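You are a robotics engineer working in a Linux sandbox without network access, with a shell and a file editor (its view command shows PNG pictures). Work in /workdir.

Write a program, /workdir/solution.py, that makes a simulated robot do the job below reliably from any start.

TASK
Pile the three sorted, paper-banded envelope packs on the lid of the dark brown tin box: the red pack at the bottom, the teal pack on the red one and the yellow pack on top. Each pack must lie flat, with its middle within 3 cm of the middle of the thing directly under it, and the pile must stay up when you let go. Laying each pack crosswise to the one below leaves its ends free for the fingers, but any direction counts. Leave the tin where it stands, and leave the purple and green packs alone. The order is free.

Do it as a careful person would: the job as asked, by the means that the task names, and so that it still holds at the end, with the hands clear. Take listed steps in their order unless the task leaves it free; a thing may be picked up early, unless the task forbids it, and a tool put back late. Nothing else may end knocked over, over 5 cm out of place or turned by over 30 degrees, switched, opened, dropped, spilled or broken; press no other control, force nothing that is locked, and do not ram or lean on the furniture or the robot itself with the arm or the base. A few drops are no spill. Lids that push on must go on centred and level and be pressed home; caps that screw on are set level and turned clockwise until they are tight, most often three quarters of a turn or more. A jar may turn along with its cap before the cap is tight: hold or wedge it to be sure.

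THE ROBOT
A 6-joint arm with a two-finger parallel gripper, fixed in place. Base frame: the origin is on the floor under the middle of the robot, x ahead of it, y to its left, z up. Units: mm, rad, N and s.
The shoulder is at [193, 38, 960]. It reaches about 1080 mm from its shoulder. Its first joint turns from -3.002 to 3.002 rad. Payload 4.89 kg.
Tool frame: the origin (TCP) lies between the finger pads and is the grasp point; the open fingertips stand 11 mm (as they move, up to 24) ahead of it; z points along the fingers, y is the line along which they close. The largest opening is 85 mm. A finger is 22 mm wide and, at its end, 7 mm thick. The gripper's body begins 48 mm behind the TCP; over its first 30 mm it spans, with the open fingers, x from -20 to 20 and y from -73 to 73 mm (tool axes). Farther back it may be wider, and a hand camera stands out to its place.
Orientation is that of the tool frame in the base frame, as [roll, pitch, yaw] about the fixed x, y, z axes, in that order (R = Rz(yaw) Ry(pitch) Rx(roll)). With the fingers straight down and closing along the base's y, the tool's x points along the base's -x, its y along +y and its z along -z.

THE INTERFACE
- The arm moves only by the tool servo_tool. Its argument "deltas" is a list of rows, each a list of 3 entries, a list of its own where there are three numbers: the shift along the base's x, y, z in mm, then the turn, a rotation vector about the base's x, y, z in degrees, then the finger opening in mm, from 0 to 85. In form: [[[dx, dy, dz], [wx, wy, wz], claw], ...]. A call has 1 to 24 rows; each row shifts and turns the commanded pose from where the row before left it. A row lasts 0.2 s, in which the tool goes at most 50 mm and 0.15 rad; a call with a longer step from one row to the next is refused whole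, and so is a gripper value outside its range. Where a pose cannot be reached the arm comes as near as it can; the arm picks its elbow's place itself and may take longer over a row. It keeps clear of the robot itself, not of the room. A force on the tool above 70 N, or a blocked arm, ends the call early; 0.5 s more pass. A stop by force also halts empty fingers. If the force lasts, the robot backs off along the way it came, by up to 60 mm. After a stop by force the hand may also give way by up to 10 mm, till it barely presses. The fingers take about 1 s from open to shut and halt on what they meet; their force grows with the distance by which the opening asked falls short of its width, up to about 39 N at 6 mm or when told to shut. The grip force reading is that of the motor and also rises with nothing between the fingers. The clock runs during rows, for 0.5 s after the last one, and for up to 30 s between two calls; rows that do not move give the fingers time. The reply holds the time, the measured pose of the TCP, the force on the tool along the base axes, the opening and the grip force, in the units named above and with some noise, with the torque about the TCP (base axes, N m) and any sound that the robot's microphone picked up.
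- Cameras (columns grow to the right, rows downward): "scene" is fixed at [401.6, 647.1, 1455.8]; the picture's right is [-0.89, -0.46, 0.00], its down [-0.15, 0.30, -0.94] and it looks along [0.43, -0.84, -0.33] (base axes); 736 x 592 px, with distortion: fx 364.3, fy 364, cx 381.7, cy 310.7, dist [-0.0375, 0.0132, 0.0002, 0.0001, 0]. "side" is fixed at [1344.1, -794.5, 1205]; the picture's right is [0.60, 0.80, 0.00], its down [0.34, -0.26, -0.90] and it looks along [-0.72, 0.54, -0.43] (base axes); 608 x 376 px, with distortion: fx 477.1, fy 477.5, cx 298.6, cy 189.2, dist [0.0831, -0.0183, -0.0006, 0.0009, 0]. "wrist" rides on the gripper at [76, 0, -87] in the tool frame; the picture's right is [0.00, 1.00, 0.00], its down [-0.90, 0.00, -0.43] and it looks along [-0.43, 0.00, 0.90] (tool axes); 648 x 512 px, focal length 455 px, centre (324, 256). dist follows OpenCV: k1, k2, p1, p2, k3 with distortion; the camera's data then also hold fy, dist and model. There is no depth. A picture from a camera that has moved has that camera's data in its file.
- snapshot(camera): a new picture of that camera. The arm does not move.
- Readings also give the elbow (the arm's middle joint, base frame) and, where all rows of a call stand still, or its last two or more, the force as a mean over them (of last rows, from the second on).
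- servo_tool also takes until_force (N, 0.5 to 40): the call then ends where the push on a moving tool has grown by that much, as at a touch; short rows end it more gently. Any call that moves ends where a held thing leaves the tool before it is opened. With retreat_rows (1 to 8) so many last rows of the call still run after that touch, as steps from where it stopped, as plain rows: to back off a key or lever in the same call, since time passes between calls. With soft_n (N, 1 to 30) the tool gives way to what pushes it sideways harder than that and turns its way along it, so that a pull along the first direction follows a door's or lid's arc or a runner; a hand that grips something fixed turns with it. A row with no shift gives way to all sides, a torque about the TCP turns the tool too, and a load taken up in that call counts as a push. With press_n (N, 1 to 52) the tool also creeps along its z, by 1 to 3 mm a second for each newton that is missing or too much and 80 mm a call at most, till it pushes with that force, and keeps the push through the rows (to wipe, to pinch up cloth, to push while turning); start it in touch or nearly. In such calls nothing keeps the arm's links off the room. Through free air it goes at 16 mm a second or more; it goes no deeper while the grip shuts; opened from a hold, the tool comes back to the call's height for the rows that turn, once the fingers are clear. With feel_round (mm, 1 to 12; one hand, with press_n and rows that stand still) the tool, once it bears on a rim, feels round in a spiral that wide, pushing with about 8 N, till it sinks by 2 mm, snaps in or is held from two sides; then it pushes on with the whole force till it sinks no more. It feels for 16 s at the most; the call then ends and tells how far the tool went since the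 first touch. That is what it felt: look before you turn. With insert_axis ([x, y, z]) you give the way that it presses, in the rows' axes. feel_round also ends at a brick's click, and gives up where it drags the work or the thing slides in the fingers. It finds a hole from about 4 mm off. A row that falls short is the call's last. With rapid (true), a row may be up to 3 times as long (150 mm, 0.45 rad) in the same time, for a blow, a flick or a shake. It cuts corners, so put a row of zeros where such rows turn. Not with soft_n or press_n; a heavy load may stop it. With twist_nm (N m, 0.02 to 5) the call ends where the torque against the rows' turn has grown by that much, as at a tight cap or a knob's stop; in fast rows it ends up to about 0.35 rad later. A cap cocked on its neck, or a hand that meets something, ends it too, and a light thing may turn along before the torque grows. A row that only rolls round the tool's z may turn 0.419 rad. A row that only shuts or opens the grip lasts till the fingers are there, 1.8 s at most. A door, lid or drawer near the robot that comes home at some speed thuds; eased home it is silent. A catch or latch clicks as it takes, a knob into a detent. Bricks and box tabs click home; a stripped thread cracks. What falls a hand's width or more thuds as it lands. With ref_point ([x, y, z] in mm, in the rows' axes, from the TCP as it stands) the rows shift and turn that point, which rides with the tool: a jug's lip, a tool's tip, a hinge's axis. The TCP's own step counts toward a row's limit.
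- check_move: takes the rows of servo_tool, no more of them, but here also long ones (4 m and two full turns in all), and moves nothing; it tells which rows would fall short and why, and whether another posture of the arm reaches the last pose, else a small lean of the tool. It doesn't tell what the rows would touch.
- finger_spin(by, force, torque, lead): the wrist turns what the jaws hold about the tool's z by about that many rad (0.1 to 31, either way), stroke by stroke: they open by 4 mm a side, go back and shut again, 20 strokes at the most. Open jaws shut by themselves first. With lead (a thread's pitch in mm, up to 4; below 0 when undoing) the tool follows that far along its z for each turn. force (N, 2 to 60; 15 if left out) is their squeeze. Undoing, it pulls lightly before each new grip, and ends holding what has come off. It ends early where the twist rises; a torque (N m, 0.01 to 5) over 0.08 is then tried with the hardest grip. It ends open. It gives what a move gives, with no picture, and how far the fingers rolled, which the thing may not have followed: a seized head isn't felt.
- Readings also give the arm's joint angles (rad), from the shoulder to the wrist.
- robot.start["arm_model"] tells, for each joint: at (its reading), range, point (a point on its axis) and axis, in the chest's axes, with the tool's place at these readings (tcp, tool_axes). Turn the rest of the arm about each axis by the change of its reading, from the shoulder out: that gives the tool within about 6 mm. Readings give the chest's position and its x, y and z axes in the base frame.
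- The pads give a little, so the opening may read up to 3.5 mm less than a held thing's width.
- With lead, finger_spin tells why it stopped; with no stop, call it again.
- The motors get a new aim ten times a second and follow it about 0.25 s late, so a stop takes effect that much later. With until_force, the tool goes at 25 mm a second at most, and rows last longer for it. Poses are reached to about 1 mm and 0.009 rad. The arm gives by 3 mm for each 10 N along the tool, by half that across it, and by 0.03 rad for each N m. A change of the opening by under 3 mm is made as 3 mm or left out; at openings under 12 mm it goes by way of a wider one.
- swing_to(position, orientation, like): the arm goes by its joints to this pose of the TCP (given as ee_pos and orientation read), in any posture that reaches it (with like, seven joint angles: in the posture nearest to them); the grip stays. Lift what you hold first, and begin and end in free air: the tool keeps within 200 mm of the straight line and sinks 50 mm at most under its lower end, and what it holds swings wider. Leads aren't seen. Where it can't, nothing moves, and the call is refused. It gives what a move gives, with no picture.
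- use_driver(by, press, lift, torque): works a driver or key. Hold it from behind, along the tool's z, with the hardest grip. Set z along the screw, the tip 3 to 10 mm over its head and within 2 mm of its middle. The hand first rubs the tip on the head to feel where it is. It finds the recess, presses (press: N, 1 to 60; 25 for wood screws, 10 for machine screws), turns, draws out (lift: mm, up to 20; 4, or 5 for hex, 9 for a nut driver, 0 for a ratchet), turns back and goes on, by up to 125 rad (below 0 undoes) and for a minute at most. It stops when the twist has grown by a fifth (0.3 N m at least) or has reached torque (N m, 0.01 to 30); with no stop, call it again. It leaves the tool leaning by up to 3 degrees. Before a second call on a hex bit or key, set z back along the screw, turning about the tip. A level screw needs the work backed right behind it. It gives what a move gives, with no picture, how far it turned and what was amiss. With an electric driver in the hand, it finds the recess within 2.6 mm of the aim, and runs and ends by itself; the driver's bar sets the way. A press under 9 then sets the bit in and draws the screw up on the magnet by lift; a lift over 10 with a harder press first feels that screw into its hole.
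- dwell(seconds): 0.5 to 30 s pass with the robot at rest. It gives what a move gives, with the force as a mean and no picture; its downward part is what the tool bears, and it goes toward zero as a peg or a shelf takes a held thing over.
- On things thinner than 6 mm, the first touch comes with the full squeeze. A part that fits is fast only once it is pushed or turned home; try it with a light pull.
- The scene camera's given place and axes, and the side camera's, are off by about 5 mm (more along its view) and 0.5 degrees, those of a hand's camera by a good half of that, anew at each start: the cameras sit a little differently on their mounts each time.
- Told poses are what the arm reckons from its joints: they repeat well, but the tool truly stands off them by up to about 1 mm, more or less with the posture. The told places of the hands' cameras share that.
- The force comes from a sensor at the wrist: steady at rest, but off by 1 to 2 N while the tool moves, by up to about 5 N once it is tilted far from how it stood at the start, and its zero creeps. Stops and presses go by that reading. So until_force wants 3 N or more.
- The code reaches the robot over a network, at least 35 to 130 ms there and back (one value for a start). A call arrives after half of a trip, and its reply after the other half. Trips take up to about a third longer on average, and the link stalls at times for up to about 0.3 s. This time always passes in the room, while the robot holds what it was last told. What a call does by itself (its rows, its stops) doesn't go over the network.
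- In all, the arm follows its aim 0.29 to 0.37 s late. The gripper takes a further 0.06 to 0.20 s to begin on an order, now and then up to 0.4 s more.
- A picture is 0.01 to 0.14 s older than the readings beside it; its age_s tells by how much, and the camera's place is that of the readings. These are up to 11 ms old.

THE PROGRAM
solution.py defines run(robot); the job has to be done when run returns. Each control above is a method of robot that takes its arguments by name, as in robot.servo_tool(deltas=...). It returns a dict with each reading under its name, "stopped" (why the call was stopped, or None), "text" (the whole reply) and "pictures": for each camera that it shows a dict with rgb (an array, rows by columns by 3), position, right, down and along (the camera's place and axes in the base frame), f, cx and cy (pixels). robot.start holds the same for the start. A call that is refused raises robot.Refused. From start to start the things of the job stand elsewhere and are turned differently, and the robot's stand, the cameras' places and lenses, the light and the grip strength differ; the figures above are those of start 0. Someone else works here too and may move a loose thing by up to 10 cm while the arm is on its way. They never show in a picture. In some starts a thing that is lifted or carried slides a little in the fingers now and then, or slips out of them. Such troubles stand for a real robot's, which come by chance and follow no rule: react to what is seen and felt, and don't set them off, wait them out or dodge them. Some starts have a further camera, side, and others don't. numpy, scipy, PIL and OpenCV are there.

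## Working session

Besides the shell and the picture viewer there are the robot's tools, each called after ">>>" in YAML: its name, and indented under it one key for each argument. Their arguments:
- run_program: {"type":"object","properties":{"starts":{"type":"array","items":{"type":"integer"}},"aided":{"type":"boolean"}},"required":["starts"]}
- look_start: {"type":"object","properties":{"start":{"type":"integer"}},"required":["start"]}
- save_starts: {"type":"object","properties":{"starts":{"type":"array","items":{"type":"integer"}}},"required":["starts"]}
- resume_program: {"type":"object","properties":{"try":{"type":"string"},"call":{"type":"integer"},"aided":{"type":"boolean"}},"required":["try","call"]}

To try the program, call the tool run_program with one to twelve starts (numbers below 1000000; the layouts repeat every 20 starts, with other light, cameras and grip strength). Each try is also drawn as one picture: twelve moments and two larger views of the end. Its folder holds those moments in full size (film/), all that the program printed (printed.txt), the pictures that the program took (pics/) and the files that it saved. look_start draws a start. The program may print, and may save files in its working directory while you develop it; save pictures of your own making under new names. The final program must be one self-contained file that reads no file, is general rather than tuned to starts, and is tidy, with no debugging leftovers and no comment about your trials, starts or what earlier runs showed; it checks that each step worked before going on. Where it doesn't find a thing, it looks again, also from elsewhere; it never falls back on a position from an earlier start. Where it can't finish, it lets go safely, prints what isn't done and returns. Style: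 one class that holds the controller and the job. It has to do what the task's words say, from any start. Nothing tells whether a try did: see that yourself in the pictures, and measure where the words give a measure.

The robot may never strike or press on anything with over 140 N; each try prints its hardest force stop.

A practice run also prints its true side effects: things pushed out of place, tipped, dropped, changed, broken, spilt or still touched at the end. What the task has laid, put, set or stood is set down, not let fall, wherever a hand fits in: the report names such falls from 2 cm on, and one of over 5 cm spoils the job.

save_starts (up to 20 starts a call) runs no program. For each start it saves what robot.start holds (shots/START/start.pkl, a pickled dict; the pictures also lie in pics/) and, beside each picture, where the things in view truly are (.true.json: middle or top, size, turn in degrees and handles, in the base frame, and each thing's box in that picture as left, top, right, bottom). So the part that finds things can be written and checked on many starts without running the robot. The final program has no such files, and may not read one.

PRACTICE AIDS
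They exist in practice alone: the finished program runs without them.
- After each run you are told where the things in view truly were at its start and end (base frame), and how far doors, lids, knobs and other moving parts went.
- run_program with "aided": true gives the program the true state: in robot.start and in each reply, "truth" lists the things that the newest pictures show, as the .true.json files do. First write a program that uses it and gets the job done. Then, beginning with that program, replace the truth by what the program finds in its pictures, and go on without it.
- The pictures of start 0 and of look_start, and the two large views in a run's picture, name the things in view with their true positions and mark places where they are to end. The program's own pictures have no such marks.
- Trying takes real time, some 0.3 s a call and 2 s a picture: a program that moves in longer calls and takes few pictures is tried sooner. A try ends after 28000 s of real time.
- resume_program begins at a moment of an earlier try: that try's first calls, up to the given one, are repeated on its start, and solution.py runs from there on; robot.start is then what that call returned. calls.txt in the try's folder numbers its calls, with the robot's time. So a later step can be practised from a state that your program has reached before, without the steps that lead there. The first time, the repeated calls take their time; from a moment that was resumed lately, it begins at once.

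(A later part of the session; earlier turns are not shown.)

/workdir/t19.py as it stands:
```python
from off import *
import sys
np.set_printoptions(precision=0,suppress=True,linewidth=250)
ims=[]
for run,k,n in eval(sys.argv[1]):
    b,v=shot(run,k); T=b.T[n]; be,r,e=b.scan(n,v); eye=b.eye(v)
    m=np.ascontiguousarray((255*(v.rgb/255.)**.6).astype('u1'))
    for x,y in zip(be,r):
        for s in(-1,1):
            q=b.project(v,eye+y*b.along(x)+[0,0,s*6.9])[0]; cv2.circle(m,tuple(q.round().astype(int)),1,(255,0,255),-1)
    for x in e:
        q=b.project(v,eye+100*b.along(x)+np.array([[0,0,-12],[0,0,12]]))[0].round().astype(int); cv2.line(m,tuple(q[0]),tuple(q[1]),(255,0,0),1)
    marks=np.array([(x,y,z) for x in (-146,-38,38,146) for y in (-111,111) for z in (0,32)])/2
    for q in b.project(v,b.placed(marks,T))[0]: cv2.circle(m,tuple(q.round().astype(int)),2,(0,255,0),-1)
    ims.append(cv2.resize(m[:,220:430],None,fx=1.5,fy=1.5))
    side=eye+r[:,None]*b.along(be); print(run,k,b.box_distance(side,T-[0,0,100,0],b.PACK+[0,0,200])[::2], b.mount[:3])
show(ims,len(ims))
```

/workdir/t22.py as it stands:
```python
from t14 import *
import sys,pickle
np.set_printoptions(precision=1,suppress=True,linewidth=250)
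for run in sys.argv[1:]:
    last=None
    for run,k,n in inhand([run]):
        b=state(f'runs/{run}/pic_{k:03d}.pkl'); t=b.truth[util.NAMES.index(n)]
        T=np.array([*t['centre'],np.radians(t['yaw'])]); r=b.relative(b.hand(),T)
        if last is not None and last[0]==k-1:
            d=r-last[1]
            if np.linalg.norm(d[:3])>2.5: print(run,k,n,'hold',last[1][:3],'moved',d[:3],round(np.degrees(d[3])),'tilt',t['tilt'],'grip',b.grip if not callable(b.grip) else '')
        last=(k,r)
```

>>> run_program:
  starts: [40,41,42,43,44,45,46,47,48,49,50,51]
  aided: true

```text
start 40: the program ran to its end; ended at 395 s after 225 calls; force stops 0; side effects: none; picture: runs/017_start40/film.png
truly, at the start (base frame, mm): envelope pack middle [905.0, -206.0, 743.0], turned 0.0 degrees; sealed keepsake tin middle [800.0, -364.0, 782.0], turned -111.0 degrees; envelope pack middle [729.0, -634.0, 743.0], turned 0.0 degrees; envelope pack middle [834.0, 47.0, 743.0], turned 0.0 degrees; black caddy cup middle [937.0, 197.0, 827.0], turned -90.0 degrees; felt pen middle [935.0, 282.0, 860.0], turned -90.0 degrees
truly, at the end (base frame, mm): envelope pack middle [779.0, -361.0, 838.0], turned 16.0 degrees; sealed keepsake tin middle [800.0, -364.0, 782.0], turned -111.0 degrees; envelope pack middle [776.0, -352.0, 854.0], turned -34.0 degrees; envelope pack middle [782.0, -354.0, 870.0], turned -91.0 degrees
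truly, parts that move: turning tool caddy basket turns from 0 (shut) to 360 (open) degrees: -0 at the start, -0 to -0 on the way, -0 at the end
Done: the red pack lies 21 mm from the middle of the tin.
Done: the teal pack lies 9 mm from the middle of the red pack.
Done: the yellow pack lies 6 mm from the middle of the teal pack.
time 394.9 calls 225 pics 46

start 41: the program ran to its end; ended at 467 s after 283 calls; force stops 0; side effects: felt pen was pushed out of place; felt pen was pushed out of place; felt pen was pushed out of place; picture: runs/017_start41/film.png
truly, at the start (base frame, mm): envelope pack middle [863.0, 87.0, 743.0], turned 0.0 degrees; sealed keepsake tin middle [865.0, -192.0, 782.0], turned -129.0 degrees; envelope pack middle [728.0, -370.0, 743.0], turned 0.0 degrees; envelope pack middle [675.0, 259.0, 743.0], turned 0.0 degrees
truly, at the end (base frame, mm): envelope pack middle [858.0, -189.0, 838.0], turned 25.0 degrees; sealed keepsake tin middle [865.0, -192.0, 782.0], turned -129.0 degrees; envelope pack middle [855.0, -195.0, 854.0], turned -44.0 degrees; envelope pack middle [675.0, 259.0, 743.0], turned 0.0 degrees
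truly, parts that move: turning tool caddy basket turns from 0 (shut) to 360 (open) degrees: -3.7 at the start, -3.7 to -3.1 on the way, -3.1 at the end
Looking again: the red pack was not felt where it was seen.
Looking again: the tin is no longer where it was.
Looking again: the tin was not found.
Looking again: the tin was not found.
Looking again: the tin was not found.
Looking again: the tin was not found.
Looking again: the tin was not found.
DEV ABORT the tin was not found
time 467.2 calls 283 pics 72

start 42: the program ran to its end; ended at 457 s after 259 calls; force stops 0; side effects: none; picture: runs/017_start42/film.png
truly, at the start (base frame, mm): envelope pack middle [833.0, -182.0, 743.0], turned 0.0 degrees; sealed keepsake tin middle [725.0, -379.0, 782.0], turned -19.0 degrees; envelope pack middle [747.0, -601.0, 743.0], turned 0.0 degrees; envelope pack middle [805.0, -11.0, 743.0], turned 0.0 degrees
truly, at the end (base frame, mm): envelope pack middle [707.0, -385.0, 838.0], turned 29.0 degrees; sealed keepsake tin middle [725.0, -379.0, 782.0], turned -19.0 degrees; envelope pack middle [702.0, -373.0, 854.0], turned 7.0 degrees; envelope pack middle [701.0, -364.0, 870.0], turned -48.0 degrees
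truly, parts that move: turning tool caddy basket turns from 0 (shut) to 360 (open) degrees: -0 at the start, -0 to -0 on the way, -0 at the end
Looking again: the teal pack is not in the fingers.
Done: the red pack lies 19 mm from the middle of the tin.
Done: the teal pack lies 12 mm from the middle of the red pack.
Done: the yellow pack lies 11 mm from the middle of the teal pack.
time 456.9 calls 259 pics 53

start 43: the program ran to its end; ended at 460 s after 260 calls; force stops 0; side effects: none; picture: runs/017_start43/film.png
truly, at the start (base frame, mm): envelope pack middle [680.0, -57.0, 743.0], turned 0.0 degrees; sealed keepsake tin middle [621.0, -253.0, 782.0], turned -90.0 degrees; envelope pack middle [815.0, -336.0, 743.0], turned 0.0 degrees; envelope pack middle [652.0, 190.0, 743.0], turned 0.0 degrees; felt pen middle [885.0, 282.0, 860.0], turned -90.0 degrees; felt pen middle [894.0, 334.0, 860.0], turned -91.0 degrees; black caddy cup middle [887.0, 197.0, 827.0], turned -90.0 degrees; black caddy cup middle [916.0, 303.0, 827.0], turned -90.0 degrees
truly, at the end (base frame, mm): envelope pack middle [618.0, -255.0, 838.0], turned 23.0 degrees; sealed keepsake tin middle [621.0, -253.0, 782.0], turned -90.0 degrees; envelope pack middle [609.0, -251.0, 854.0], turned -1.0 degrees; envelope pack middle [609.0, -239.0, 870.0], turned -61.0 degrees
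truly, parts that move: turning tool caddy basket turns from 0 (shut) to 360 (open) degrees: -0 at the start, -0 to -0 on the way, -0 at the end
Looking again: the yellow pack is not in the fingers.
Done: the red pack lies 4 mm from the middle of the tin.
Done: the teal pack lies 9 mm from the middle of the red pack.
Done: the yellow pack lies 14 mm from the middle of the teal pack.
time 459.6 calls 260 pics 54

start 44: the program ran to its end; ended at 558 s after 326 calls; force stops 0; side effects: none; picture: runs/017_start44/film.png
truly, at the start (base frame, mm): envelope pack middle [868.0, -177.0, 743.0], turned 0.0 degrees; sealed keepsake tin middle [811.0, -349.0, 782.0], turned -153.0 degrees; envelope pack middle [787.0, -615.0, 743.0], turned 0.0 degrees; envelope pack middle [672.0, -62.0, 743.0], turned 0.0 degrees
truly, at the end (base frame, mm): envelope pack middle [811.0, -349.0, 838.0], turned -82.0 degrees; sealed keepsake tin middle [811.0, -349.0, 782.0], turned -153.0 degrees; envelope pack middle [801.0, -348.0, 854.0], turned 63.0 degrees; envelope pack middle [801.0, -354.0, 870.0], turned -1.0 degrees
truly, parts that move: turning tool caddy basket turns from 0 (shut) to 360 (open) degrees: -0 at the start, -0 to -0 on the way, -0 at the end
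Looking again: the red pack seems to have been moved at the edge.
Done: the red pack lies 1 mm from the middle of the tin.
Done: the teal pack lies 10 mm from the middle of the red pack.
Done: the yellow pack lies 6 mm from the middle of the teal pack.
time 557.9 calls 326 pics 65

start 45: the program ran to its end; ended at 551 s after 310 calls; force stops 0; side effects: none; picture: runs/017_start45/film.png
truly, at the start (base frame, mm): envelope pack middle [753.0, -74.0, 743.0], turned 0.0 degrees; sealed keepsake tin middle [886.0, -216.0, 782.0], turned -162.0 degrees; envelope pack middle [651.0, -317.0, 743.0], turned 0.0 degrees; envelope pack middle [737.0, 204.0, 743.0], turned 0.0 degrees
truly, at the end (base frame, mm): envelope pack middle [883.0, -207.0, 838.0], turned -59.0 degrees; sealed keepsake tin middle [886.0, -216.0, 782.0], turned -162.0 degrees; envelope pack middle [876.0, -212.0, 854.0], turned 57.0 degrees; envelope pack middle [867.0, -207.0, 870.0], turned -18.0 degrees
truly, parts that move: turning tool caddy basket turns from 0 (shut) to 360 (open) degrees: -0 at the start, -0 to -0 on the way, -0 at the end
Looking again: the tin seems to have been moved from under the hand.
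Looking again: the teal pack seems to have been moved from under the hand.
Done: the red pack lies 9 mm from the middle of the tin.
Done: the teal pack lies 9 mm from the middle of the red pack.
Done: the yellow pack lies 10 mm from the middle of the teal pack.
time 550.8 calls 310 pics 59

start 46: the program ran to its end; ended at 431 s after 245 calls; force stops 0; side effects: none; picture: runs/017_start46/film.png
truly, at the start (base frame, mm): envelope pack middle [814.0, -198.0, 743.0], turned 0.0 degrees; sealed keepsake tin middle [898.0, -356.0, 782.0], turned -168.0 degrees; envelope pack middle [850.0, -671.0, 743.0], turned 0.0 degrees; envelope pack middle [661.0, -67.0, 743.0], turned 0.0 degrees
truly, at the end (base frame, mm): envelope pack middle [896.0, -346.0, 838.0], turned -38.0 degrees; sealed keepsake tin middle [898.0, -356.0, 782.0], turned -168.0 degrees; envelope pack middle [891.0, -357.0, 854.0], turned 65.0 degrees; envelope pack middle [883.0, -354.0, 870.0], turned -6.0 degrees
Looking again: the red pack is not in the fingers.
Done: the red pack lies 9 mm from the middle of the tin.
Done: the teal pack lies 12 mm from the middle of the red pack.
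Done: the yellow pack lies 9 mm from the middle of the teal pack.
time 431.1 calls 245 pics 49

start 47: the program ran to its end; ended at 494 s after 287 calls; force stops 0; side effects: none; picture: runs/017_start47/film.png
truly, at the start (base frame, mm): envelope pack middle [730.0, 89.0, 743.0], turned 0.0 degrees; sealed keepsake tin middle [829.0, -87.0, 782.0], turned 145.0 degrees; envelope pack middle [848.0, -265.0, 743.0], turned 0.0 degrees; envelope pack middle [747.0, 225.0, 743.0], turned 0.0 degrees
truly, at the end (base frame, mm): envelope pack middle [823.0, -101.0, 838.0], turned 48.0 degrees; sealed keepsake tin middle [829.0, -87.0, 782.0], turned 145.0 degrees; envelope pack middle [812.0, -88.0, 854.0], turned 26.0 degrees; envelope pack middle [807.0, -79.0, 870.0], turned -30.0 degrees; black caddy cup middle [937.0, 197.0, 827.0], turned -90.0 degrees
truly, parts that move: turning tool caddy basket turns from 0 (shut) to 360 (open) degrees: -0 at the start, -0 to -0 on the way, -0 at the end
Looking again: the arm could not get over the pile.
Done: the red pack lies 15 mm from the middle of the tin.
Done: the teal pack lies 18 mm from the middle of the red pack.
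Done: the yellow pack lies 10 mm from the middle of the teal pack.
time 493.4 calls 287 pics 59

start 48: the program ran to its end; ended at 227 s after 166 calls; force stops 0; side effects: envelope pack was let fall 4 cm into its place; picture: runs/017_start48/film.png
truly, at the start (base frame, mm): envelope pack middle [795.0, -145.0, 743.0], turned 0.0 degrees; sealed keepsake tin middle [729.0, -352.0, 782.0], turned 32.0 degrees; envelope pack middle [672.0, -582.0, 743.0], turned 0.0 degrees; envelope pack middle [686.0, 66.0, 743.0], turned 0.0 degrees
truly, at the end (base frame, mm): envelope pack middle [756.0, -232.0, 805.0], turned 46.0 degrees; sealed keepsake tin middle [729.0, -352.0, 782.0], turned 32.0 degrees; envelope pack middle [672.0, -582.0, 743.0], turned 0.0 degrees; envelope pack middle [686.0, 66.0, 743.0], turned 0.0 degrees
truly, parts that move: turning tool caddy basket turns from 0 (shut) to 360 (open) degrees: -0 at the start, -0 to -0 on the way, -0 at the end
Looking again: the arm could not get over the pile.
Looking again: the red pack was not found.
Looking again: the red pack was not found.
Looking again: the red pack was not found.
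Looking again: the red pack was not found.
Looking again: the red pack was not found.
DEV ABORT the red pack was not found
time 226.8 calls 166 pics 46

start 49: the program ran to its end; ended at 465 s after 247 calls; force stops 0; side effects: none; picture: runs/017_start49/film.png
truly, at the start (base frame, mm): envelope pack middle [866.0, -35.0, 743.0], turned 0.0 degrees; sealed keepsake tin middle [723.0, -242.0, 782.0], turned -40.0 degrees; envelope pack middle [770.0, -439.0, 743.0], turned 0.0 degrees; envelope pack middle [723.0, 204.0, 743.0], turned 0.0 degrees; black caddy cup middle [937.0, 197.0, 827.0], turned -90.0 degrees
truly, at the end (base frame, mm): envelope pack middle [718.0, -248.0, 838.0], turned 21.0 degrees; sealed keepsake tin middle [723.0, -242.0, 782.0], turned -39.0 degrees; envelope pack middle [717.0, -238.0, 854.0], turned -14.0 degrees; envelope pack middle [721.0, -230.0, 870.0], turned -129.0 degrees
truly, parts that move: turning tool caddy basket turns from 0 (shut) to 360 (open) degrees: -0 at the start, -0 to -0 on the way, -0 at the end
Looking again: row 1 steps farther than a row can; nothing moved.
Done: the red pack lies 9 mm from the middle of the tin.
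Done: the teal pack lies 10 mm from the middle of the red pack.
Done: the yellow pack lies 9 mm from the middle of the teal pack.
time 464.7 calls 247 pics 49

start 50: the program ran to its end; ended at 446 s after 248 calls; force stops 0; side effects: none; picture: runs/017_start50/film.png
truly, at the start (base frame, mm): envelope pack middle [772.0, -51.0, 743.0], turned 0.0 degrees; sealed keepsake tin middle [879.0, -245.0, 782.0], turned -170.0 degrees; envelope pack middle [700.0, -311.0, 743.0], turned 0.0 degrees; envelope pack middle [691.0, 205.0, 743.0], turned 0.0 degrees
truly, at the end (base frame, mm): envelope pack middle [877.0, -250.0, 838.0], turned 60.0 degrees; sealed keepsake tin middle [879.0, -245.0, 782.0], turned -170.0 degrees; envelope pack middle [868.0, -245.0, 854.0], turned 27.0 degrees; envelope pack middle [863.0, -237.0, 870.0], turned -35.0 degrees
truly, parts that move: turning tool caddy basket turns from 0 (shut) to 360 (open) degrees: -0 at the start, -0 to -0 on the way, -0 at the end
Looking again: the arm could not get over the pile.
Done: the red pack lies 6 mm from the middle of the tin.
Done: the teal pack lies 10 mm from the middle of the red pack.
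Done: the yellow pack lies 10 mm from the middle of the teal pack.
time 445.5 calls 248 pics 48

start 51: the program ran to its end; ended at 468 s after 261 calls; force stops 0; side effects: none; picture: runs/017_start51/film.png
truly, at the start (base frame, mm): envelope pack middle [705.0, -49.0, 743.0], turned 0.0 degrees; sealed keepsake tin middle [825.0, -246.0, 782.0], turned -160.0 degrees; envelope pack middle [949.0, -433.0, 743.0], turned 0.0 degrees; envelope pack middle [902.0, 68.0, 743.0], turned 0.0 degrees
truly, at the end (base frame, mm): envelope pack middle [822.0, -243.0, 838.0], turned 90.0 degrees; sealed keepsake tin middle [825.0, -246.0, 782.0], turned -160.0 degrees; envelope pack middle [815.0, -241.0, 854.0], turned 48.0 degrees; envelope pack middle [807.0, -236.0, 870.0], turned 0.0 degrees
truly, parts that move: turning tool caddy basket turns from 0 (shut) to 360 (open) degrees: -0 at the start, -0 to -0 on the way, -0 at the end
Looking again: the arm could not get over the pile.
Done: the red pack lies 3 mm from the middle of the tin.
Done: the teal pack lies 7 mm from the middle of the red pack.
Done: the yellow pack lies 10 mm from the middle of the teal pack.
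time 468.1 calls 261 pics 50
```

```bash
cd /workdir; grep -v "travel\|  #.*servo\|truth" runs/017_start41/log.txt | cut -c1-260 | grep -v "< fit \(red\|teal\|yellow\)" | head -70
```

```text
>> survey 0
  < fit tin [868.0 -192.0 735.0 52.5d] (v1, v2, v3, v4, v5) -> ([871.2 -190.6 735.0 51.3d], 0.59, 67) cpu 0.1
  < fit tin [1116.0 224.0 735.0 0.0d] (v1, v2, v3, v4, v5) -> ([1142.1 219.6 735.0 -3.6d], 0.48, 15) cpu 0.0
  < fit tin [1108.0 340.0 735.0 7.5d] (v1, v2, v3, v4, v5) -> ([1126.6 341.1 735.0 8.4d], 0.52, 15) cpu 0.0
  < fit tin [867.2 -193.1 732.8 51.7d] (v1, v2, v3, v4, v5) -> ([867.3 -193.8 732.8 51.7d], 0.83, 97) cpu 0.0
  < survey 0 -> None cpu 2.5
   things {'tin': '[867.3 -193.8 732.8 51.7d]', 'red': '[862.0 86.5 732.8 0.1d]', 'teal': '[727.4 -371.1 732.8 -0.1d]', 'yellow': '[674.2 258.8 732.8 -0.3d]'} edge (597.81, 0.00) table 732.8 basket [988. 264.] mount [0.527, -0.298, -0.128, 0.006, -0.009, -0.00
>> look tin
  < fit tin [867.3 -193.8 732.8 51.7d] (v6) -> ([865.2 -192.8 732.8 51.8d], 0.69, 33) cpu 0.0
  < look tin -> None cpu 0.1
>> bring_to_edge red tin
  < plan_slide red f -> ([[862.   86.5] [862.   86.5] [624.9  61.4]], [864.1  86.7 768.2], R) cpu 4.5
?? fault slide red (40, 50)
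>> slide red [[902.  136.5] [902.  136.5] [664.9 111.4]] [904.1 136.7 768.2] R
  < touch 768.24 20.00 -> True cpu 0.0
!! the red pack was not felt where it was seen
>> back_off
  < back_off -> None cpu 0.0
>> survey 1
  < fit tin [865.2 -192.8 732.8 51.8d] (v7, v8, v9, v10, v11) -> ([867.7 -191.9 732.8 51.6d], 0.84, 103) cpu 0.1
  < survey 1 -> None cpu 1.1
   things {'tin': '[867.7 -191.9 732.8 51.6d]', 'red': '[861.8 86.6 732.8 0.1d]', 'teal': '[727.4 -370.8 732.8 -0.1d]', 'yellow': '[674.1 258.9 732.8 -0.2d]'} edge (597.91, 0.00) table 732.8 basket [992. 276.] mount [0.527, -0.298, -0.128, 0.006, -0.009, -0.00
>> look tin
  < fit tin [867.7 -191.9 732.8 51.6d] (v12) -> ([865.3 -192.5 732.8 51.8d], 0.73, 35) cpu 0.0
  < look tin -> None cpu 0.1
>> bring_to_edge red tin
  < plan_slide red f -> ([[861.8  86.6] [861.8  86.6] [625.   61.6]], [868.3  87.3 767.3], R) cpu 5.2
>> slide red [[861.8  86.6] [861.8  86.6] [625.   61.6]] [868.3  87.3 767.3] R
  < touch 767.26 20.00 -> True cpu 0.0
  < learn_height 1.24 -> None cpu 0.0
  < slide red [[861.8  86.6] [861.8  86.6] [625.   61.6]] [868.3  87.3 767.3] R -> None cpu 0.3
  < bring_to_edge red tin -> True cpu 5.5
>> pinch red [552.5 107.3 742.1 -30.0d]
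      #61 swing t104.6 n0 pos[ 710.7 -212.4 1330.8] F[-2.7  1.9  0. ] w44.5  
  < seen_hold red [85.7 -4.2 -8.0 30.3d] v16 -> [84.9 -5.5 -8.0 30.8d] cpu 0.1
  < pinch red [552.5 107.3 742.1 -30.0d] -> ([85.7 -4.2 -8.0 30.3d], [84.9 -5.5 -8.0 30.8d]) cpu 0.2
>> lay red tin [85.7 -4.2 -8.0 30.3d] [84.9 -5.5 -8.0 30.8d]
  < seen_hold red [85.7 -4.2 -8.0 30.3d] v17 -> [86.2 -8.6 -8.0 27.5d] cpu 0.2
  < fit tin [865.3 -192.5 734.1 51.8d] (v17) -> ([863.6 -187.0 734.1 51.5d], 0.86, 31) cpu 0.0
  < touch 837.08 10.00 -> True cpu 0.0
  < lay red tin [85.7 -4.2 -8.0 30.3d] [84.9 -5.5 -8.0 30.8d] -> None cpu 0.3
>> survey 2
      #82 swing t144.6 n0 pos[ 555.   -51.9 1113.8] F[-1.6  2.5  2.7] w85.2  
  < fit tin [865.3 -192.5 734.1 51.8d] (v18, v19, v20, v21, v22) -> ([867.3 -192.7 734.1 50.2d], 0.60, 34) cpu 0.1
  < survey 2 -> None cpu 0.9
   things {'tin': '[865.3 -192.5 734.1 51.8d]', 'teal': '[727.2 -370.9 734.1 -0.1d]', 'yellow': '[674.0 259.2 734.1 -0.2d]', 'red': '[857.0 -188.9 829.1 25.9d]'} edge (597.70, 0.00) table 734.1 basket [992. 280.] mount [0.527, 0.236, -1.246, 0.006, -0.009, -0.
>> look red
  < look red -> None cpu 0.1
>> bring_to_edge teal red
  < plan_slide teal f -> ([[ 727.2 -370.9] [ 727.2 -370.9] [ 625.  -370.9]], [ 727.2 -370.9  766.2], R) cpu 13.0
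>> slide teal [[ 727.2 -370.9] [ 727.2 -370.9] [ 625.  -370.9]] [ 727.2 -370.9  766.2] R
  < touch 766.20 8.00 -> True cpu 0.0
  < slide teal [[ 727.2 -370.9] [ 727.2 -370.9] [ 625.  -370.9]] [ 727.2 -370.9  766.2] R -> None cpu 0.3
  < bring_to_edge teal red -> True cpu 13.2
>> pinch teal [553.0 -337.7 742.1 -7.5d]
      #118 swing t214.6 n0 pos[ 711.  -213.  1331.2] F[-3.5  2.2  0.2] w43.9  
  < seen_hold teal [77.7 -24.9 -8.0 7.2d] v27 -> [74.3 -27.1 -8.0 7.7d] cpu 0.1
  < pinch teal [553.0 -337.7 742.1 -7.5d] -> ([77.7 -24.9 -8.0 7.2d], [74.3 -27.1 -8.0 7.7d]) cpu 0.2
?? fault off teal (-20, 10)
>> lay teal red [77.7 -24.9 -8.0 7.2d] [74.3 -27.1 -8.0 7.7d]
  < seen_hold teal [77.7 -24.9 -8.0 7.2d] v28 -> [74.5 -24.9 -8.0 7.6d] cpu 0.1
  < touch 853.08 10.00 -> True cpu 0.0
  < lay teal red [77.7 -24.9 -8.0 7.2d] [74.3 -27.1 -8.0 7.7d] -> None cpu 0.2
>> survey 3
      #139 swing t256.2 n0 pos[ 555.3  -51.5 1113.1] F[-1.9  2.9  2.7] w84.8  
  < fit tin [865.3 -192.5 734.1 51.8d] (v29, v30, v31, v32, v33) -> ([865.3 -191.2 734.1 53.0d], 0.63, 39) cpu 0.1
  < survey 3 -> None cpu 0.9
   things {'tin': '[865.3 -192.5 734.1 51.8d]', 'yellow': '[673.9 258.9 734.1 -0.3d]', 'red': '[857.3 -188.0 829.1 25.4d]', 'teal': '[829.4 -170.2 845.1 -42.6d]'} edge (597.73, 0.00) table 734.1 basket [992. 280.] mount [0.527, 0.236, -1.246, 0.006, -0.009, -0
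>> look teal
  < look teal -> None cpu 0.1
```

View /workdir/runs/017_start41/film.png

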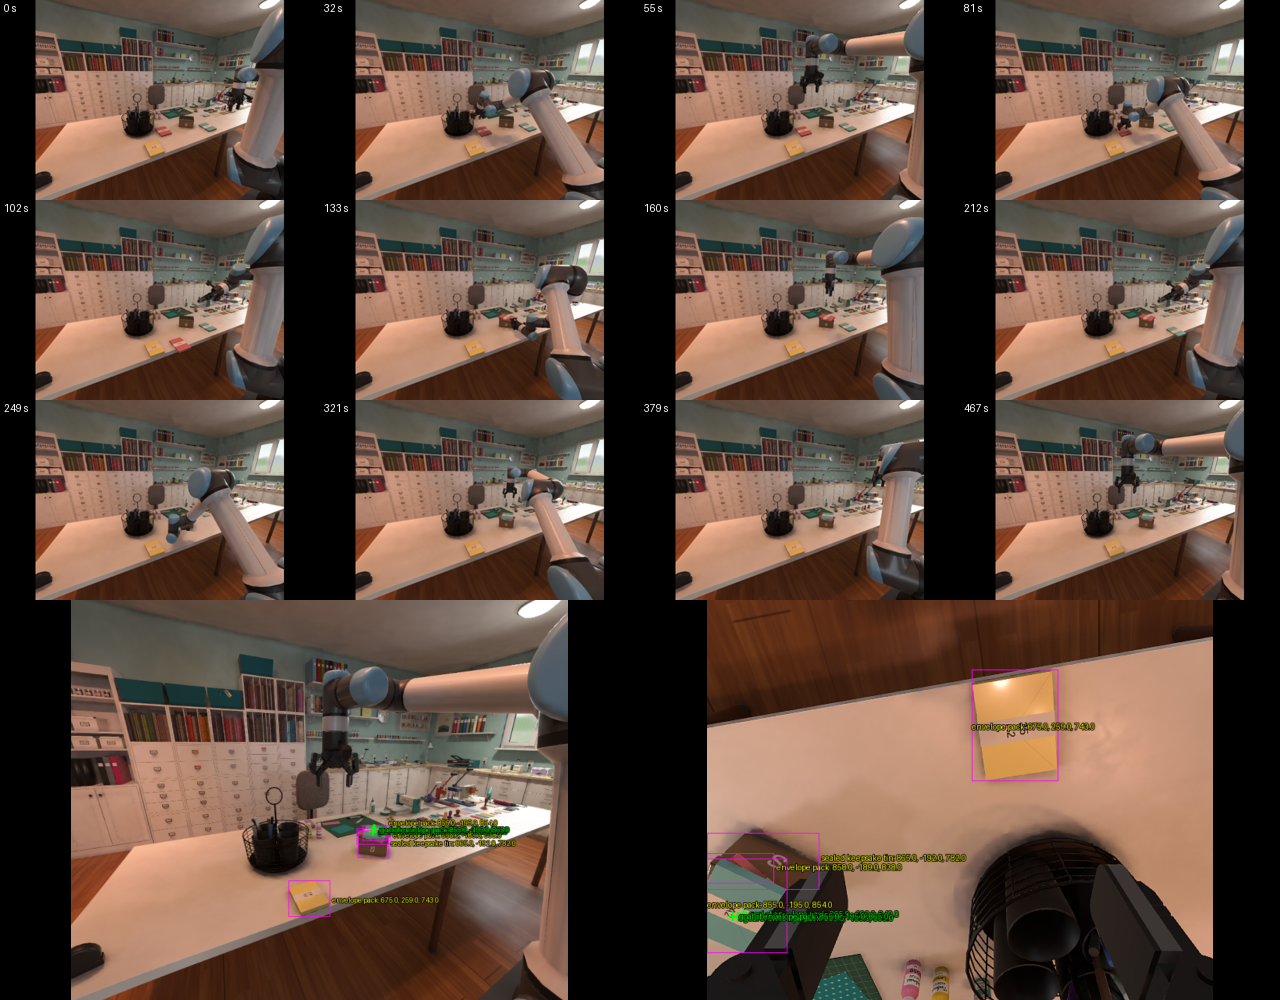

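```bash
cd /workdir; awk '/>> look teal/,0' runs/017_start41/log.txt | grep -v "travel\|truth" | cut -c1-230 | head -75 | grep -v "n1 pos"
```

```text
>> look teal
      #155 servo t278.9 n11 pos[ 805.4 -160.6 1098.6] F[-0.1 -0.4  0.1] w84.8  
  < fit teal [829.4 -170.2 845.1 -42.6d] (v34) -> ([831.3 -169.4 845.1 -42.7d], 1.00, 96) cpu 0.0
  < look teal -> None cpu 0.1
>> nudge teal red
      #158 servo t282.3 n8 pos[755.3 -99.5 945.5] F[-0.1 -0.1  0.5] w0.0  
      #160 servo t286.8 n3 pos[755.5 -99.5 875. ] F[0.1 0.1 0.4] w0.0  
      #161 servo t291.1 n18 pos[ 793.3 -133.3  874.8] F[-0.3  1.   0.5] w0.0  
      #163 servo t293.4 n3 pos[ 786.6 -126.4  944.8] F[-0.2  0.3  0.1] w0.0  
  < nudge teal red -> True cpu 0.1
>> survey 4
      #164 servo t296.8 n13 pos[ 553.1 -479.7 1204.8] F[0.4 0.2 0.5] w85.2  
      #167 servo t300.1 n8 pos[ 683.6 -309.6 1109.5] F[ 0.  -0.8  0.2] w84.8  
      #170 servo t303.7 n9 pos[ 630.9 -147.  1201.4] F[-0.6 -0.6  0.6] w84.8  
      #173 servo t307.4 n10 pos[ 677.8  -26.5 1155.8] F[-0.4 -0.1  0.9] w84.8  
      #176 servo t311.4 n11 pos[ 633.9  204.5 1180.4] F[-0.5 -1.   0. ] w84.8  
  < fit teal [831.3 -169.4 845.1 -42.7d] (v35, v36, v37, v38, v39) -> ([830.2 -170.9 845.1 -43.4d], 0.13, 31) cpu 0.2
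  < fit teal [952.0 -208.0 734.1 -45.0d] (v35, v36, v37, v38, v39) -> ([939.7 -197.1 734.1 -44.1d], 0.37, 18) cpu 0.1
  < fit teal [1016.0 -276.0 734.1 -45.0d] (v35, v36, v37, v38, v39) -> ([1019.8 -274.1 734.1 -43.9d], 0.14, 24) cpu 0.1
  < fit teal [872.0 -156.0 734.1 45.0d] (v35, v36, v37, v38, v39) -> ([876.6 -160.8 734.1 54.3d], 0.10, 14) cpu 0.1
  < fit teal [936.0 -208.0 750.1 -45.0d] (v35, v36, v37, v38, v39) -> ([928.4 -219.0 750.1 -44.0d], 0.40, 21) cpu 0.1
  < fit teal [1004.0 -272.0 750.1 -45.0d] (v35, v36, v37, v38, v39) -> ([1005.2 -272.1 750.1 -44.1d], 0.15, 24) cpu 0.1
  < fit teal [1144.0 -220.0 750.1 -82.5d] (v35, v36, v37, v38, v39) -> ([1146.4 -220.7 750.1 -87.3d], 0.30, 37) cpu 0.1
  < fit teal [864.0 -196.0 829.1 -45.0d] (v35, v36, v37, v38, v39) -> ([864.6 -196.5 829.1 -43.5d], 0.72, 121) cpu 0.1
  < fit red [857.3 -188.0 829.1 25.4d] (v35, v36, v37, v38, v39) -> ([857.0 -189.5 829.1 25.8d], 0.39, 91) cpu 0.1
  < fit red [864.0 -196.0 734.1 -45.0d] (v35, v36, v37, v38, v39) -> ([864.9 -197.0 734.1 -52.4d], 0.04, 4) cpu 0.1
  < fit red [936.0 -160.0 734.1 45.0d] (v35, v36, v37, v38, v39) -> ([918.4 -158.6 734.1 26.4d], 0.13, 10) cpu 0.1
  < fit red [796.0 -132.0 734.1 -45.0d] (v35, v36, v37, v38, v39) -> ([793.3 -143.4 734.1 -21.7d], 0.01, 4) cpu 0.1
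  < fit red [864.0 -196.0 750.1 -45.0d] (v35, v36, v37, v38, v39) -> ([865.5 -181.8 750.1 -69.7d], 0.05, 6) cpu 0.2
  < fit red [936.0 -160.0 750.1 45.0d] (v35, v36, v37, v38, v39) -> ([906.3 -160.6 750.1 26.9d], 0.11, 11) cpu 0.1
  < fit red [796.0 -132.0 750.1 -45.0d] (v35, v36, v37, v38, v39) -> ([796.2 -132.6 750.1 -22.1d], 0.02, 6) cpu 0.1
  < fit red [1080.0 -448.0 829.1 -7.5d] (v35, v36, v37, v38, v39) -> ([1079.5 -418.6 829.1 60.2d], 0.14, 9) cpu 0.1
  < fit red [820.0 -768.0 829.1 22.5d] (v35, v36, v37, v38, v39) -> ([820.0 -768.0 829.1 22.5d], 0.00, 0) cpu 0.0
  < fit red [940.0 452.0 829.1 -22.5d] (v35, v36, v37, v38, v39) -> ([937.8 446.3 829.1 -21.7d], 0.03, 1) cpu 0.1
  < fit red [1060.0 -440.0 845.1 -7.5d] (v35, v36, v37, v38, v39) -> ([1037.4 -444.7 845.1 -23.5d], 0.21, 15) cpu 0.1
  < fit red [808.0 -756.0 845.1 22.5d] (v35, v36, v37, v38, v39) -> ([808.0 -756.0 845.1 22.5d], 0.00, 0) cpu 0.0
  < fit red [924.0 432.0 845.1 -22.5d] (v35, v36, v37, v38, v39) -> ([924.0 432.0 845.1 -22.5d], 0.00, 0) cpu 0.0
  < fit yellow [673.9 258.9 734.1 -0.3d] (v35, v36, v37, v38, v39) -> ([674.1 259.0 734.1 -0.2d], 1.00, 227) cpu 0.1
  < fit tin [865.3 -192.5 734.1 51.8d] (v35, v36, v37, v38, v39) -> ([867.0 -192.0 734.1 53.0d], 0.37, 21) cpu 0.1
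  < fit tin [898.3 -220.1 718.1 51.0d] (v35, v36, v37, v38, v39) -> ([902.6 -212.7 718.1 44.3d], 0.25, 15) cpu 0.1
  < fit tin [872.0 -188.0 734.1 -45.0d] (v35, v36, v37, v38, v39) -> ([879.7 -165.3 734.1 -47.0d], 0.31, 21) cpu 0.1
  < fit tin [1112.0 216.0 734.1 0.0d] (v35, v36, v37, v38, v39) -> ([1134.7 208.6 734.1 -8.1d], 0.65, 20) cpu 0.1
  < fit tin [1112.0 348.0 734.1 -15.0d] (v35, v36, v37, v38, v39) -> ([1115.9 336.4 734.1 -15.0d], 0.33, 13) cpu 0.1
  < survey 4 -> None cpu 4.9
   things {'yellow': '[674.1 259.0 734.1 -0.2d]', 'teal': '[864.6 -196.5 829.1 -43.5d]', 'tin': '[898.3 -220.1 718.1 51.0d]'} edge (597.90, -0.00) table 734.1 basket [992. 284.] mount [0.527, 0.236, -1.246, 0.006, -0.009, -0.003]
>> look tin
      #179 servo t320.6 n13 pos[ 872.7 -214.6 1050.9] F[-0.1  0.3  0.6] w84.8  
  < fit tin [898.3 -220.1 718.1 51.0d] (v40) -> ([899.8 -217.4 718.1 36.7d], 0.16, 6) cpu 0.0
      #182 servo t324.0 n8 pos[ 832.2 -216.8 1041.9] F[0.7 0.  0.5] w84.8  
  < fit tin [898.3 -220.1 718.1 51.0d] (v41) -> ([908.9 -230.6 718.1 33.0d], 0.11, 4) cpu 0.0
      #185 servo t327.2 n7 pos[ 851.  -217.8 1047.9] F[-0.4  0.1  1.1] w84.8  
  < fit tin [898.3 -220.1 718.1 51.0d] (v42) -> ([900.7 -217.3 718.1 50.3d], 0.22, 8) cpu 0.0
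>> back_off
  < back_off -> None cpu 0.0
>> survey 5
      #189 servo t332.9 n15 pos[ 548.7 -455.  1190. ] F[ 0.3 -0.1  0.4] w84.8  
      #192 servo t336.1 n7 pos[ 666.6 -309.3 1097.1] F[ 0.6 -0.4 -0.2] w84.8  
      #195 servo t339.6 n9 pos[ 606.4 -109.9 1194.3] F[0.  0.8 0.4] w84.8  
      #198 servo t343.2 n8 pos[ 677.6  -11.8 1152. ] F[0.1 0.3 0.1] w84.8  
```

```bash
cd /workdir; f(){ grep "^>> \(slide\|pinch\|lay\|nudge\|back\)\|^[!?]\|seen_hold\|< touch\|stopped" runs/$1/log.txt | grep -v "as much as was asked" | cut -c1-150; }; f 017_start44 | head -32; echo; f 017_start45 | head -16; grep -A12 "fault drop" runs/017_start45/log.txt | cut -c1-170 | head -20
```

```text
>> slide red [[ 865.5 -176.4] [ 865.5   23.6] [ 623.2  248. ]] [ 865.5 -176.4  766.5] R
  < touch 766.49 20.00 -> True cpu 0.0
      #37 servo t60.8 n5 pos[729.3 153.7 767. ] F[-0.4 -1.   2. ] w70.3 stopped in row 4: the held thing left the tool; the commanded pose is now the 
>> pinch red [552.8 206.5 742.9 22.5d]
  < seen_hold red [81.3 9.9 -8.0 -22.5d] v11 -> [95.2 21.5 -8.0 -19.9d] cpu 0.1
!?  the red pack seems to have been moved at the edge
>> back_off
>> slide red [[623.5 247.1] [623.5 247.1] [623.5 247.1]] [623.5 247.1 767. ] R
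  < touch 767.00 8.00 -> True cpu 0.0
>> pinch red [552.4 207.0 742.9 22.5d]
  < seen_hold red [81.5 10.3 -8.0 -22.5d] v19 -> [96.4 21.9 -8.0 -19.8d] cpu 0.2
!?  the red pack seems to have been moved at the edge
?? fault support red (-30, 50)
>> lay red tin [81.5 10.3 -8.0 -22.5d] [96.4 21.9 -8.0 -19.8d]
  < seen_hold red [81.5 10.3 -8.0 -22.5d] v20 -> [84.1 6.2 -8.0 -23.0d] cpu 0.1
  < touch 837.87 10.00 -> True cpu 0.0
>> slide red [[ 768.7 -221.9] [ 768.7 -221.9] [ 627.1 -247.4]] [ 774.9 -223.9  769.3] R
  < touch 769.30 8.00 -> True cpu 0.0
>> pinch red [555.1 -201.0 742.9 -45.0d]
  < seen_hold red [84.3 17.4 -8.0 -17.0d] v30 -> [88.0 18.4 -8.0 -16.3d] cpu 0.2
>> lay red tin [84.3 17.4 -8.0 -17.0d] [88.0 18.4 -8.0 -16.3d]
  < seen_hold red [84.3 17.4 -8.0 -17.0d] v31 -> [85.1 16.8 -8.0 -17.1d] cpu 0.1
  < touch 837.87 10.00 -> True cpu 0.0
>> slide teal [[ 785.3 -615.2] [ 785.3 -615.2] [ 625.6 -615.8]] [ 787.3 -616.   770.3] R
  < touch 770.28 8.00 -> True cpu 0.0
>> pinch teal [564.9 -559.1 742.9 -67.5d]
  < seen_hold teal [76.1 34.0 -8.0 67.7d] v41 -> [78.6 33.5 -8.0 68.0d] cpu 0.1
>> lay teal red [76.1 34.0 -8.0 67.7d] [78.6 33.5 -8.0 68.0d]
  < seen_hold teal [76.1 34.0 -8.0 67.7d] v42 -> [78.7 34.2 -8.0 66.0d] cpu 0.1
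  < touch 853.87 10.00 -> True cpu 0.0
>> slide yellow [[669.8 -61.8] [669.8 -61.8] [623.8 -62. ]] [669.8 -61.8 767. ] R
  < touch 767.00 8.00 -> True cpu 0.0

>> slide red [[752.7 -74.9] [752.7 -74.9] [625.6 -74.7]] [752.7 -74.9 771.3] R
  < touch 771.33 20.00 -> True cpu 0.0
>> pinch red [558.0 -94.6 743.3 -37.5d]
  < seen_hold red [44.9 58.9 -8.0 37.8d] v10 -> [43.2 60.7 -8.0 39.6d] cpu 0.1
>> lay red tin [44.9 58.9 -8.0 37.8d] [43.2 60.7 -8.0 39.6d]
?? fault drop red (2, 0.3)
  < seen_hold red [44.9 58.9 -8.0 37.8d] v11 -> [2.3 62.1 -8.0 55.7d] cpu 0.2
  < seen_hold red [3.9 60.3 -8.0 53.9d] v12 -> [-0.1 61.1 -8.0 57.0d] cpu 0.2
!?  the tin seems to have been moved from under the hand
>> back_off
  < touch 743.27 10.00 -> True cpu 0.0
>> slide red [[645.2 -88.5] [645.2 -88.5] [628.5  61.5]] [645.2 -88.5 767.4] R
  < touch 767.40 8.00 -> True cpu 0.0
>> pinch red [561.9 97.7 743.3 -7.5d]
  < seen_hold red [72.0 -26.9 -8.0 -3.6d] v22 -> [70.7 -25.7 -8.0 -3.4d] cpu 0.1
>> lay red tin [72.0 -26.9 -8.0 -3.6d] [70.7 -25.7 -8.0 -3.4d]
?? fault drop red (2, 0.3)
      #45 servo t76.0 n3 pos[591.3 -94.1 791.6] F[-2.6 -0.5 -0.1] w15.6  
      #46 servo t77.5 n1 pos[591.3 -94.  791.3] F[-2.6 -0.4  0.4] w60.4  
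      #47 servo t78.3 n1 pos[559.2 -69.6 790.9] F[-2.6 -0.7  0.3] w60.4  
      #48 servo t79.9 n1 pos[559.4 -69.6 791.1] F[-2.8 -0.4  1. ] w15.6  
      #49 servo t85.2 n23 pos[ 867.3 -298.4  880.9] F[-1.1 -1.  -0.4] w15.6  
  < travel q[-0.78, 0.98, 1.17, 0.58, -0.45, 1.57] -> True cpu 0.1
      #50 servo t86.1 n1 pos[ 866.4 -298.9  880.6] F[-0.7 -1.3 -0.5] w15.6  
      #51 servo t86.9 n1 pos[ 866.5 -298.8  880.2] F[-1.1 -1.4 -0.3] w15.6  
      #52 pic11 truth env [ 907 -221  880] y46 t0 | sea [ 886 -216  782] y-162 t0 | env [ 651 -317  743] y0 t0 | env [737 204 743] y0 t0
  < seen_hold red [44.9 58.9 -8.0 37.8d] v11 -> [2.3 62.1 -8.0 55.7d] cpu 0.2
  < fit tin [884.9 -215.7 735.3 17.7d] (v11) -> ([884.8 -209.9 735.3 17.9d], 0.75, 6) cpu 0.0
      #53 servo t90.9 n15 pos[ 792.  -248.8  879.9] F[-2.   0.   0.6] w15.6  
```

```bash
cd /workdir; python3 t19.py "[('017_start44',11,'red'),('017_start44',19,'red'),('017_start44',20,'red'),('013_start2',33,'yellow')]"; python3 t22.py $(ls runs | grep '^017')
```

```text
017_start44 11 [-8.] [-1. -2. -1.]
017_start44 19 [ -6. -13.] [-1. -2. -1.]
017_start44 20 [ 3.  3.  2.  1.  4.  5.  3.  1.  2.  3.  2. 11. -0.] [-1. -2. -1.]
013_start2 33 [-3. -2. -3. -0.  4. 10.  5.] [-1. -2.  4.]
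017_start40 12 red hold [80.5 -4.1 -0.1] moved [3.2 1.4 0.4] 2 tilt 0 grip 15.6
017_start45 11 red hold [44.3 58.  -0.2] moved [20.3  1.3  0. ] -12 tilt 0 grip 15.6
017_start46 32 teal hold [79.7 27.1 -0.1] moved [ 2.9  1.3 -0.3] 0 tilt 0 grip 15.6
017_start47 42 teal hold [80.7 21.9  0.9] moved [-0.2  3.2 -0.2] 2 tilt 180 grip 15.5
017_start49 43 yellow hold [ 72.2 -43.9   0.3] moved [ 2.8  1.  -0.4] 2 tilt 0 grip 15.6
017_start50 11 red hold [44.4 59.   0.1] moved [-1.7  2.3 -1.1] 2 tilt 0 grip 15.7
017_start51 32 teal hold [83.5  2.6 -0.2] moved [-0.2  6.8 -0.1] 5 tilt 0 grip 15.6
```

View /workdir/v/a.png

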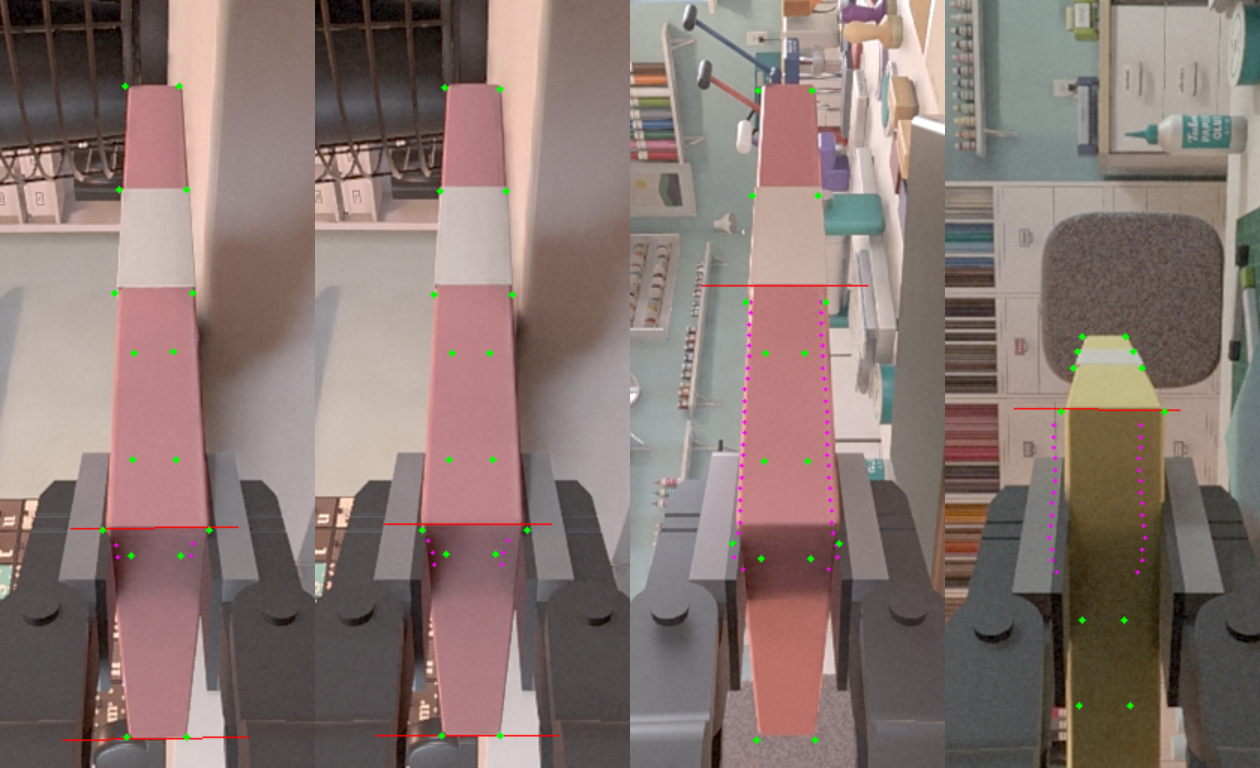

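```bash
cd /workdir; python3 t19.py "[('017_start45',10,'red'),('017_start45',11,'red'),('017_start45',12,'red'),('014_start10',34,'yellow'),('014_start10',35,'yellow')]"; grep "pic1[012] " runs/017_start45/log.txt | cut -c1-70;  grep -B1 "pic1[012] " runs/017_start45/log.txt | grep servo
```

```text
017_start45 10 [-3. -2. -3. -2. -4. -4. -2.  3. -1.] [ 3. -0.  4.]
017_start45 11 [  2.   2.   4.   3. -17. -29. -31.] [ 3. -0.  4.]
017_start45 12 [ -1.  -1.  -1. -11. -13. -12.  -9.] [ 3. -0.  4.]
014_start10 34 [ 2. -1. -0.  4.  3.  4.  4.  4.  3.  3.  3.  0. -1. -1. -0.  0. -1. -2. -2. -1. -0.  6.] [ 1.  5. -5.]
014_start10 35 [ -9.  -9.  -9. -11. -11. -10. -12. -11.  -8. -12.  -8.  -6.  -7.] [ 1.  5. -5.]
      #43 pic10 truth env [628 -75 743] y0 t0 | sea [ 886 -216  782] y
      #52 pic11 truth env [ 907 -221  880] y46 t0 | sea [ 886 -216  78
      #56 pic12 truth env [ 873 -284  880] y-39 t1 | sea [ 886 -216  7
      #42 servo t73.3 n1 pos[557.5 -93.9 743.2] F[-2.7 -0.5  1. ] w15.6  
      #51 servo t86.9 n1 pos[ 866.5 -298.8  880.2] F[-1.1 -1.4 -0.3] w15.6  
      #55 servo t92.6 n1 pos[ 793.  -249.6  879.9] F[-2.4  0.3  0. ] w15.6  
```

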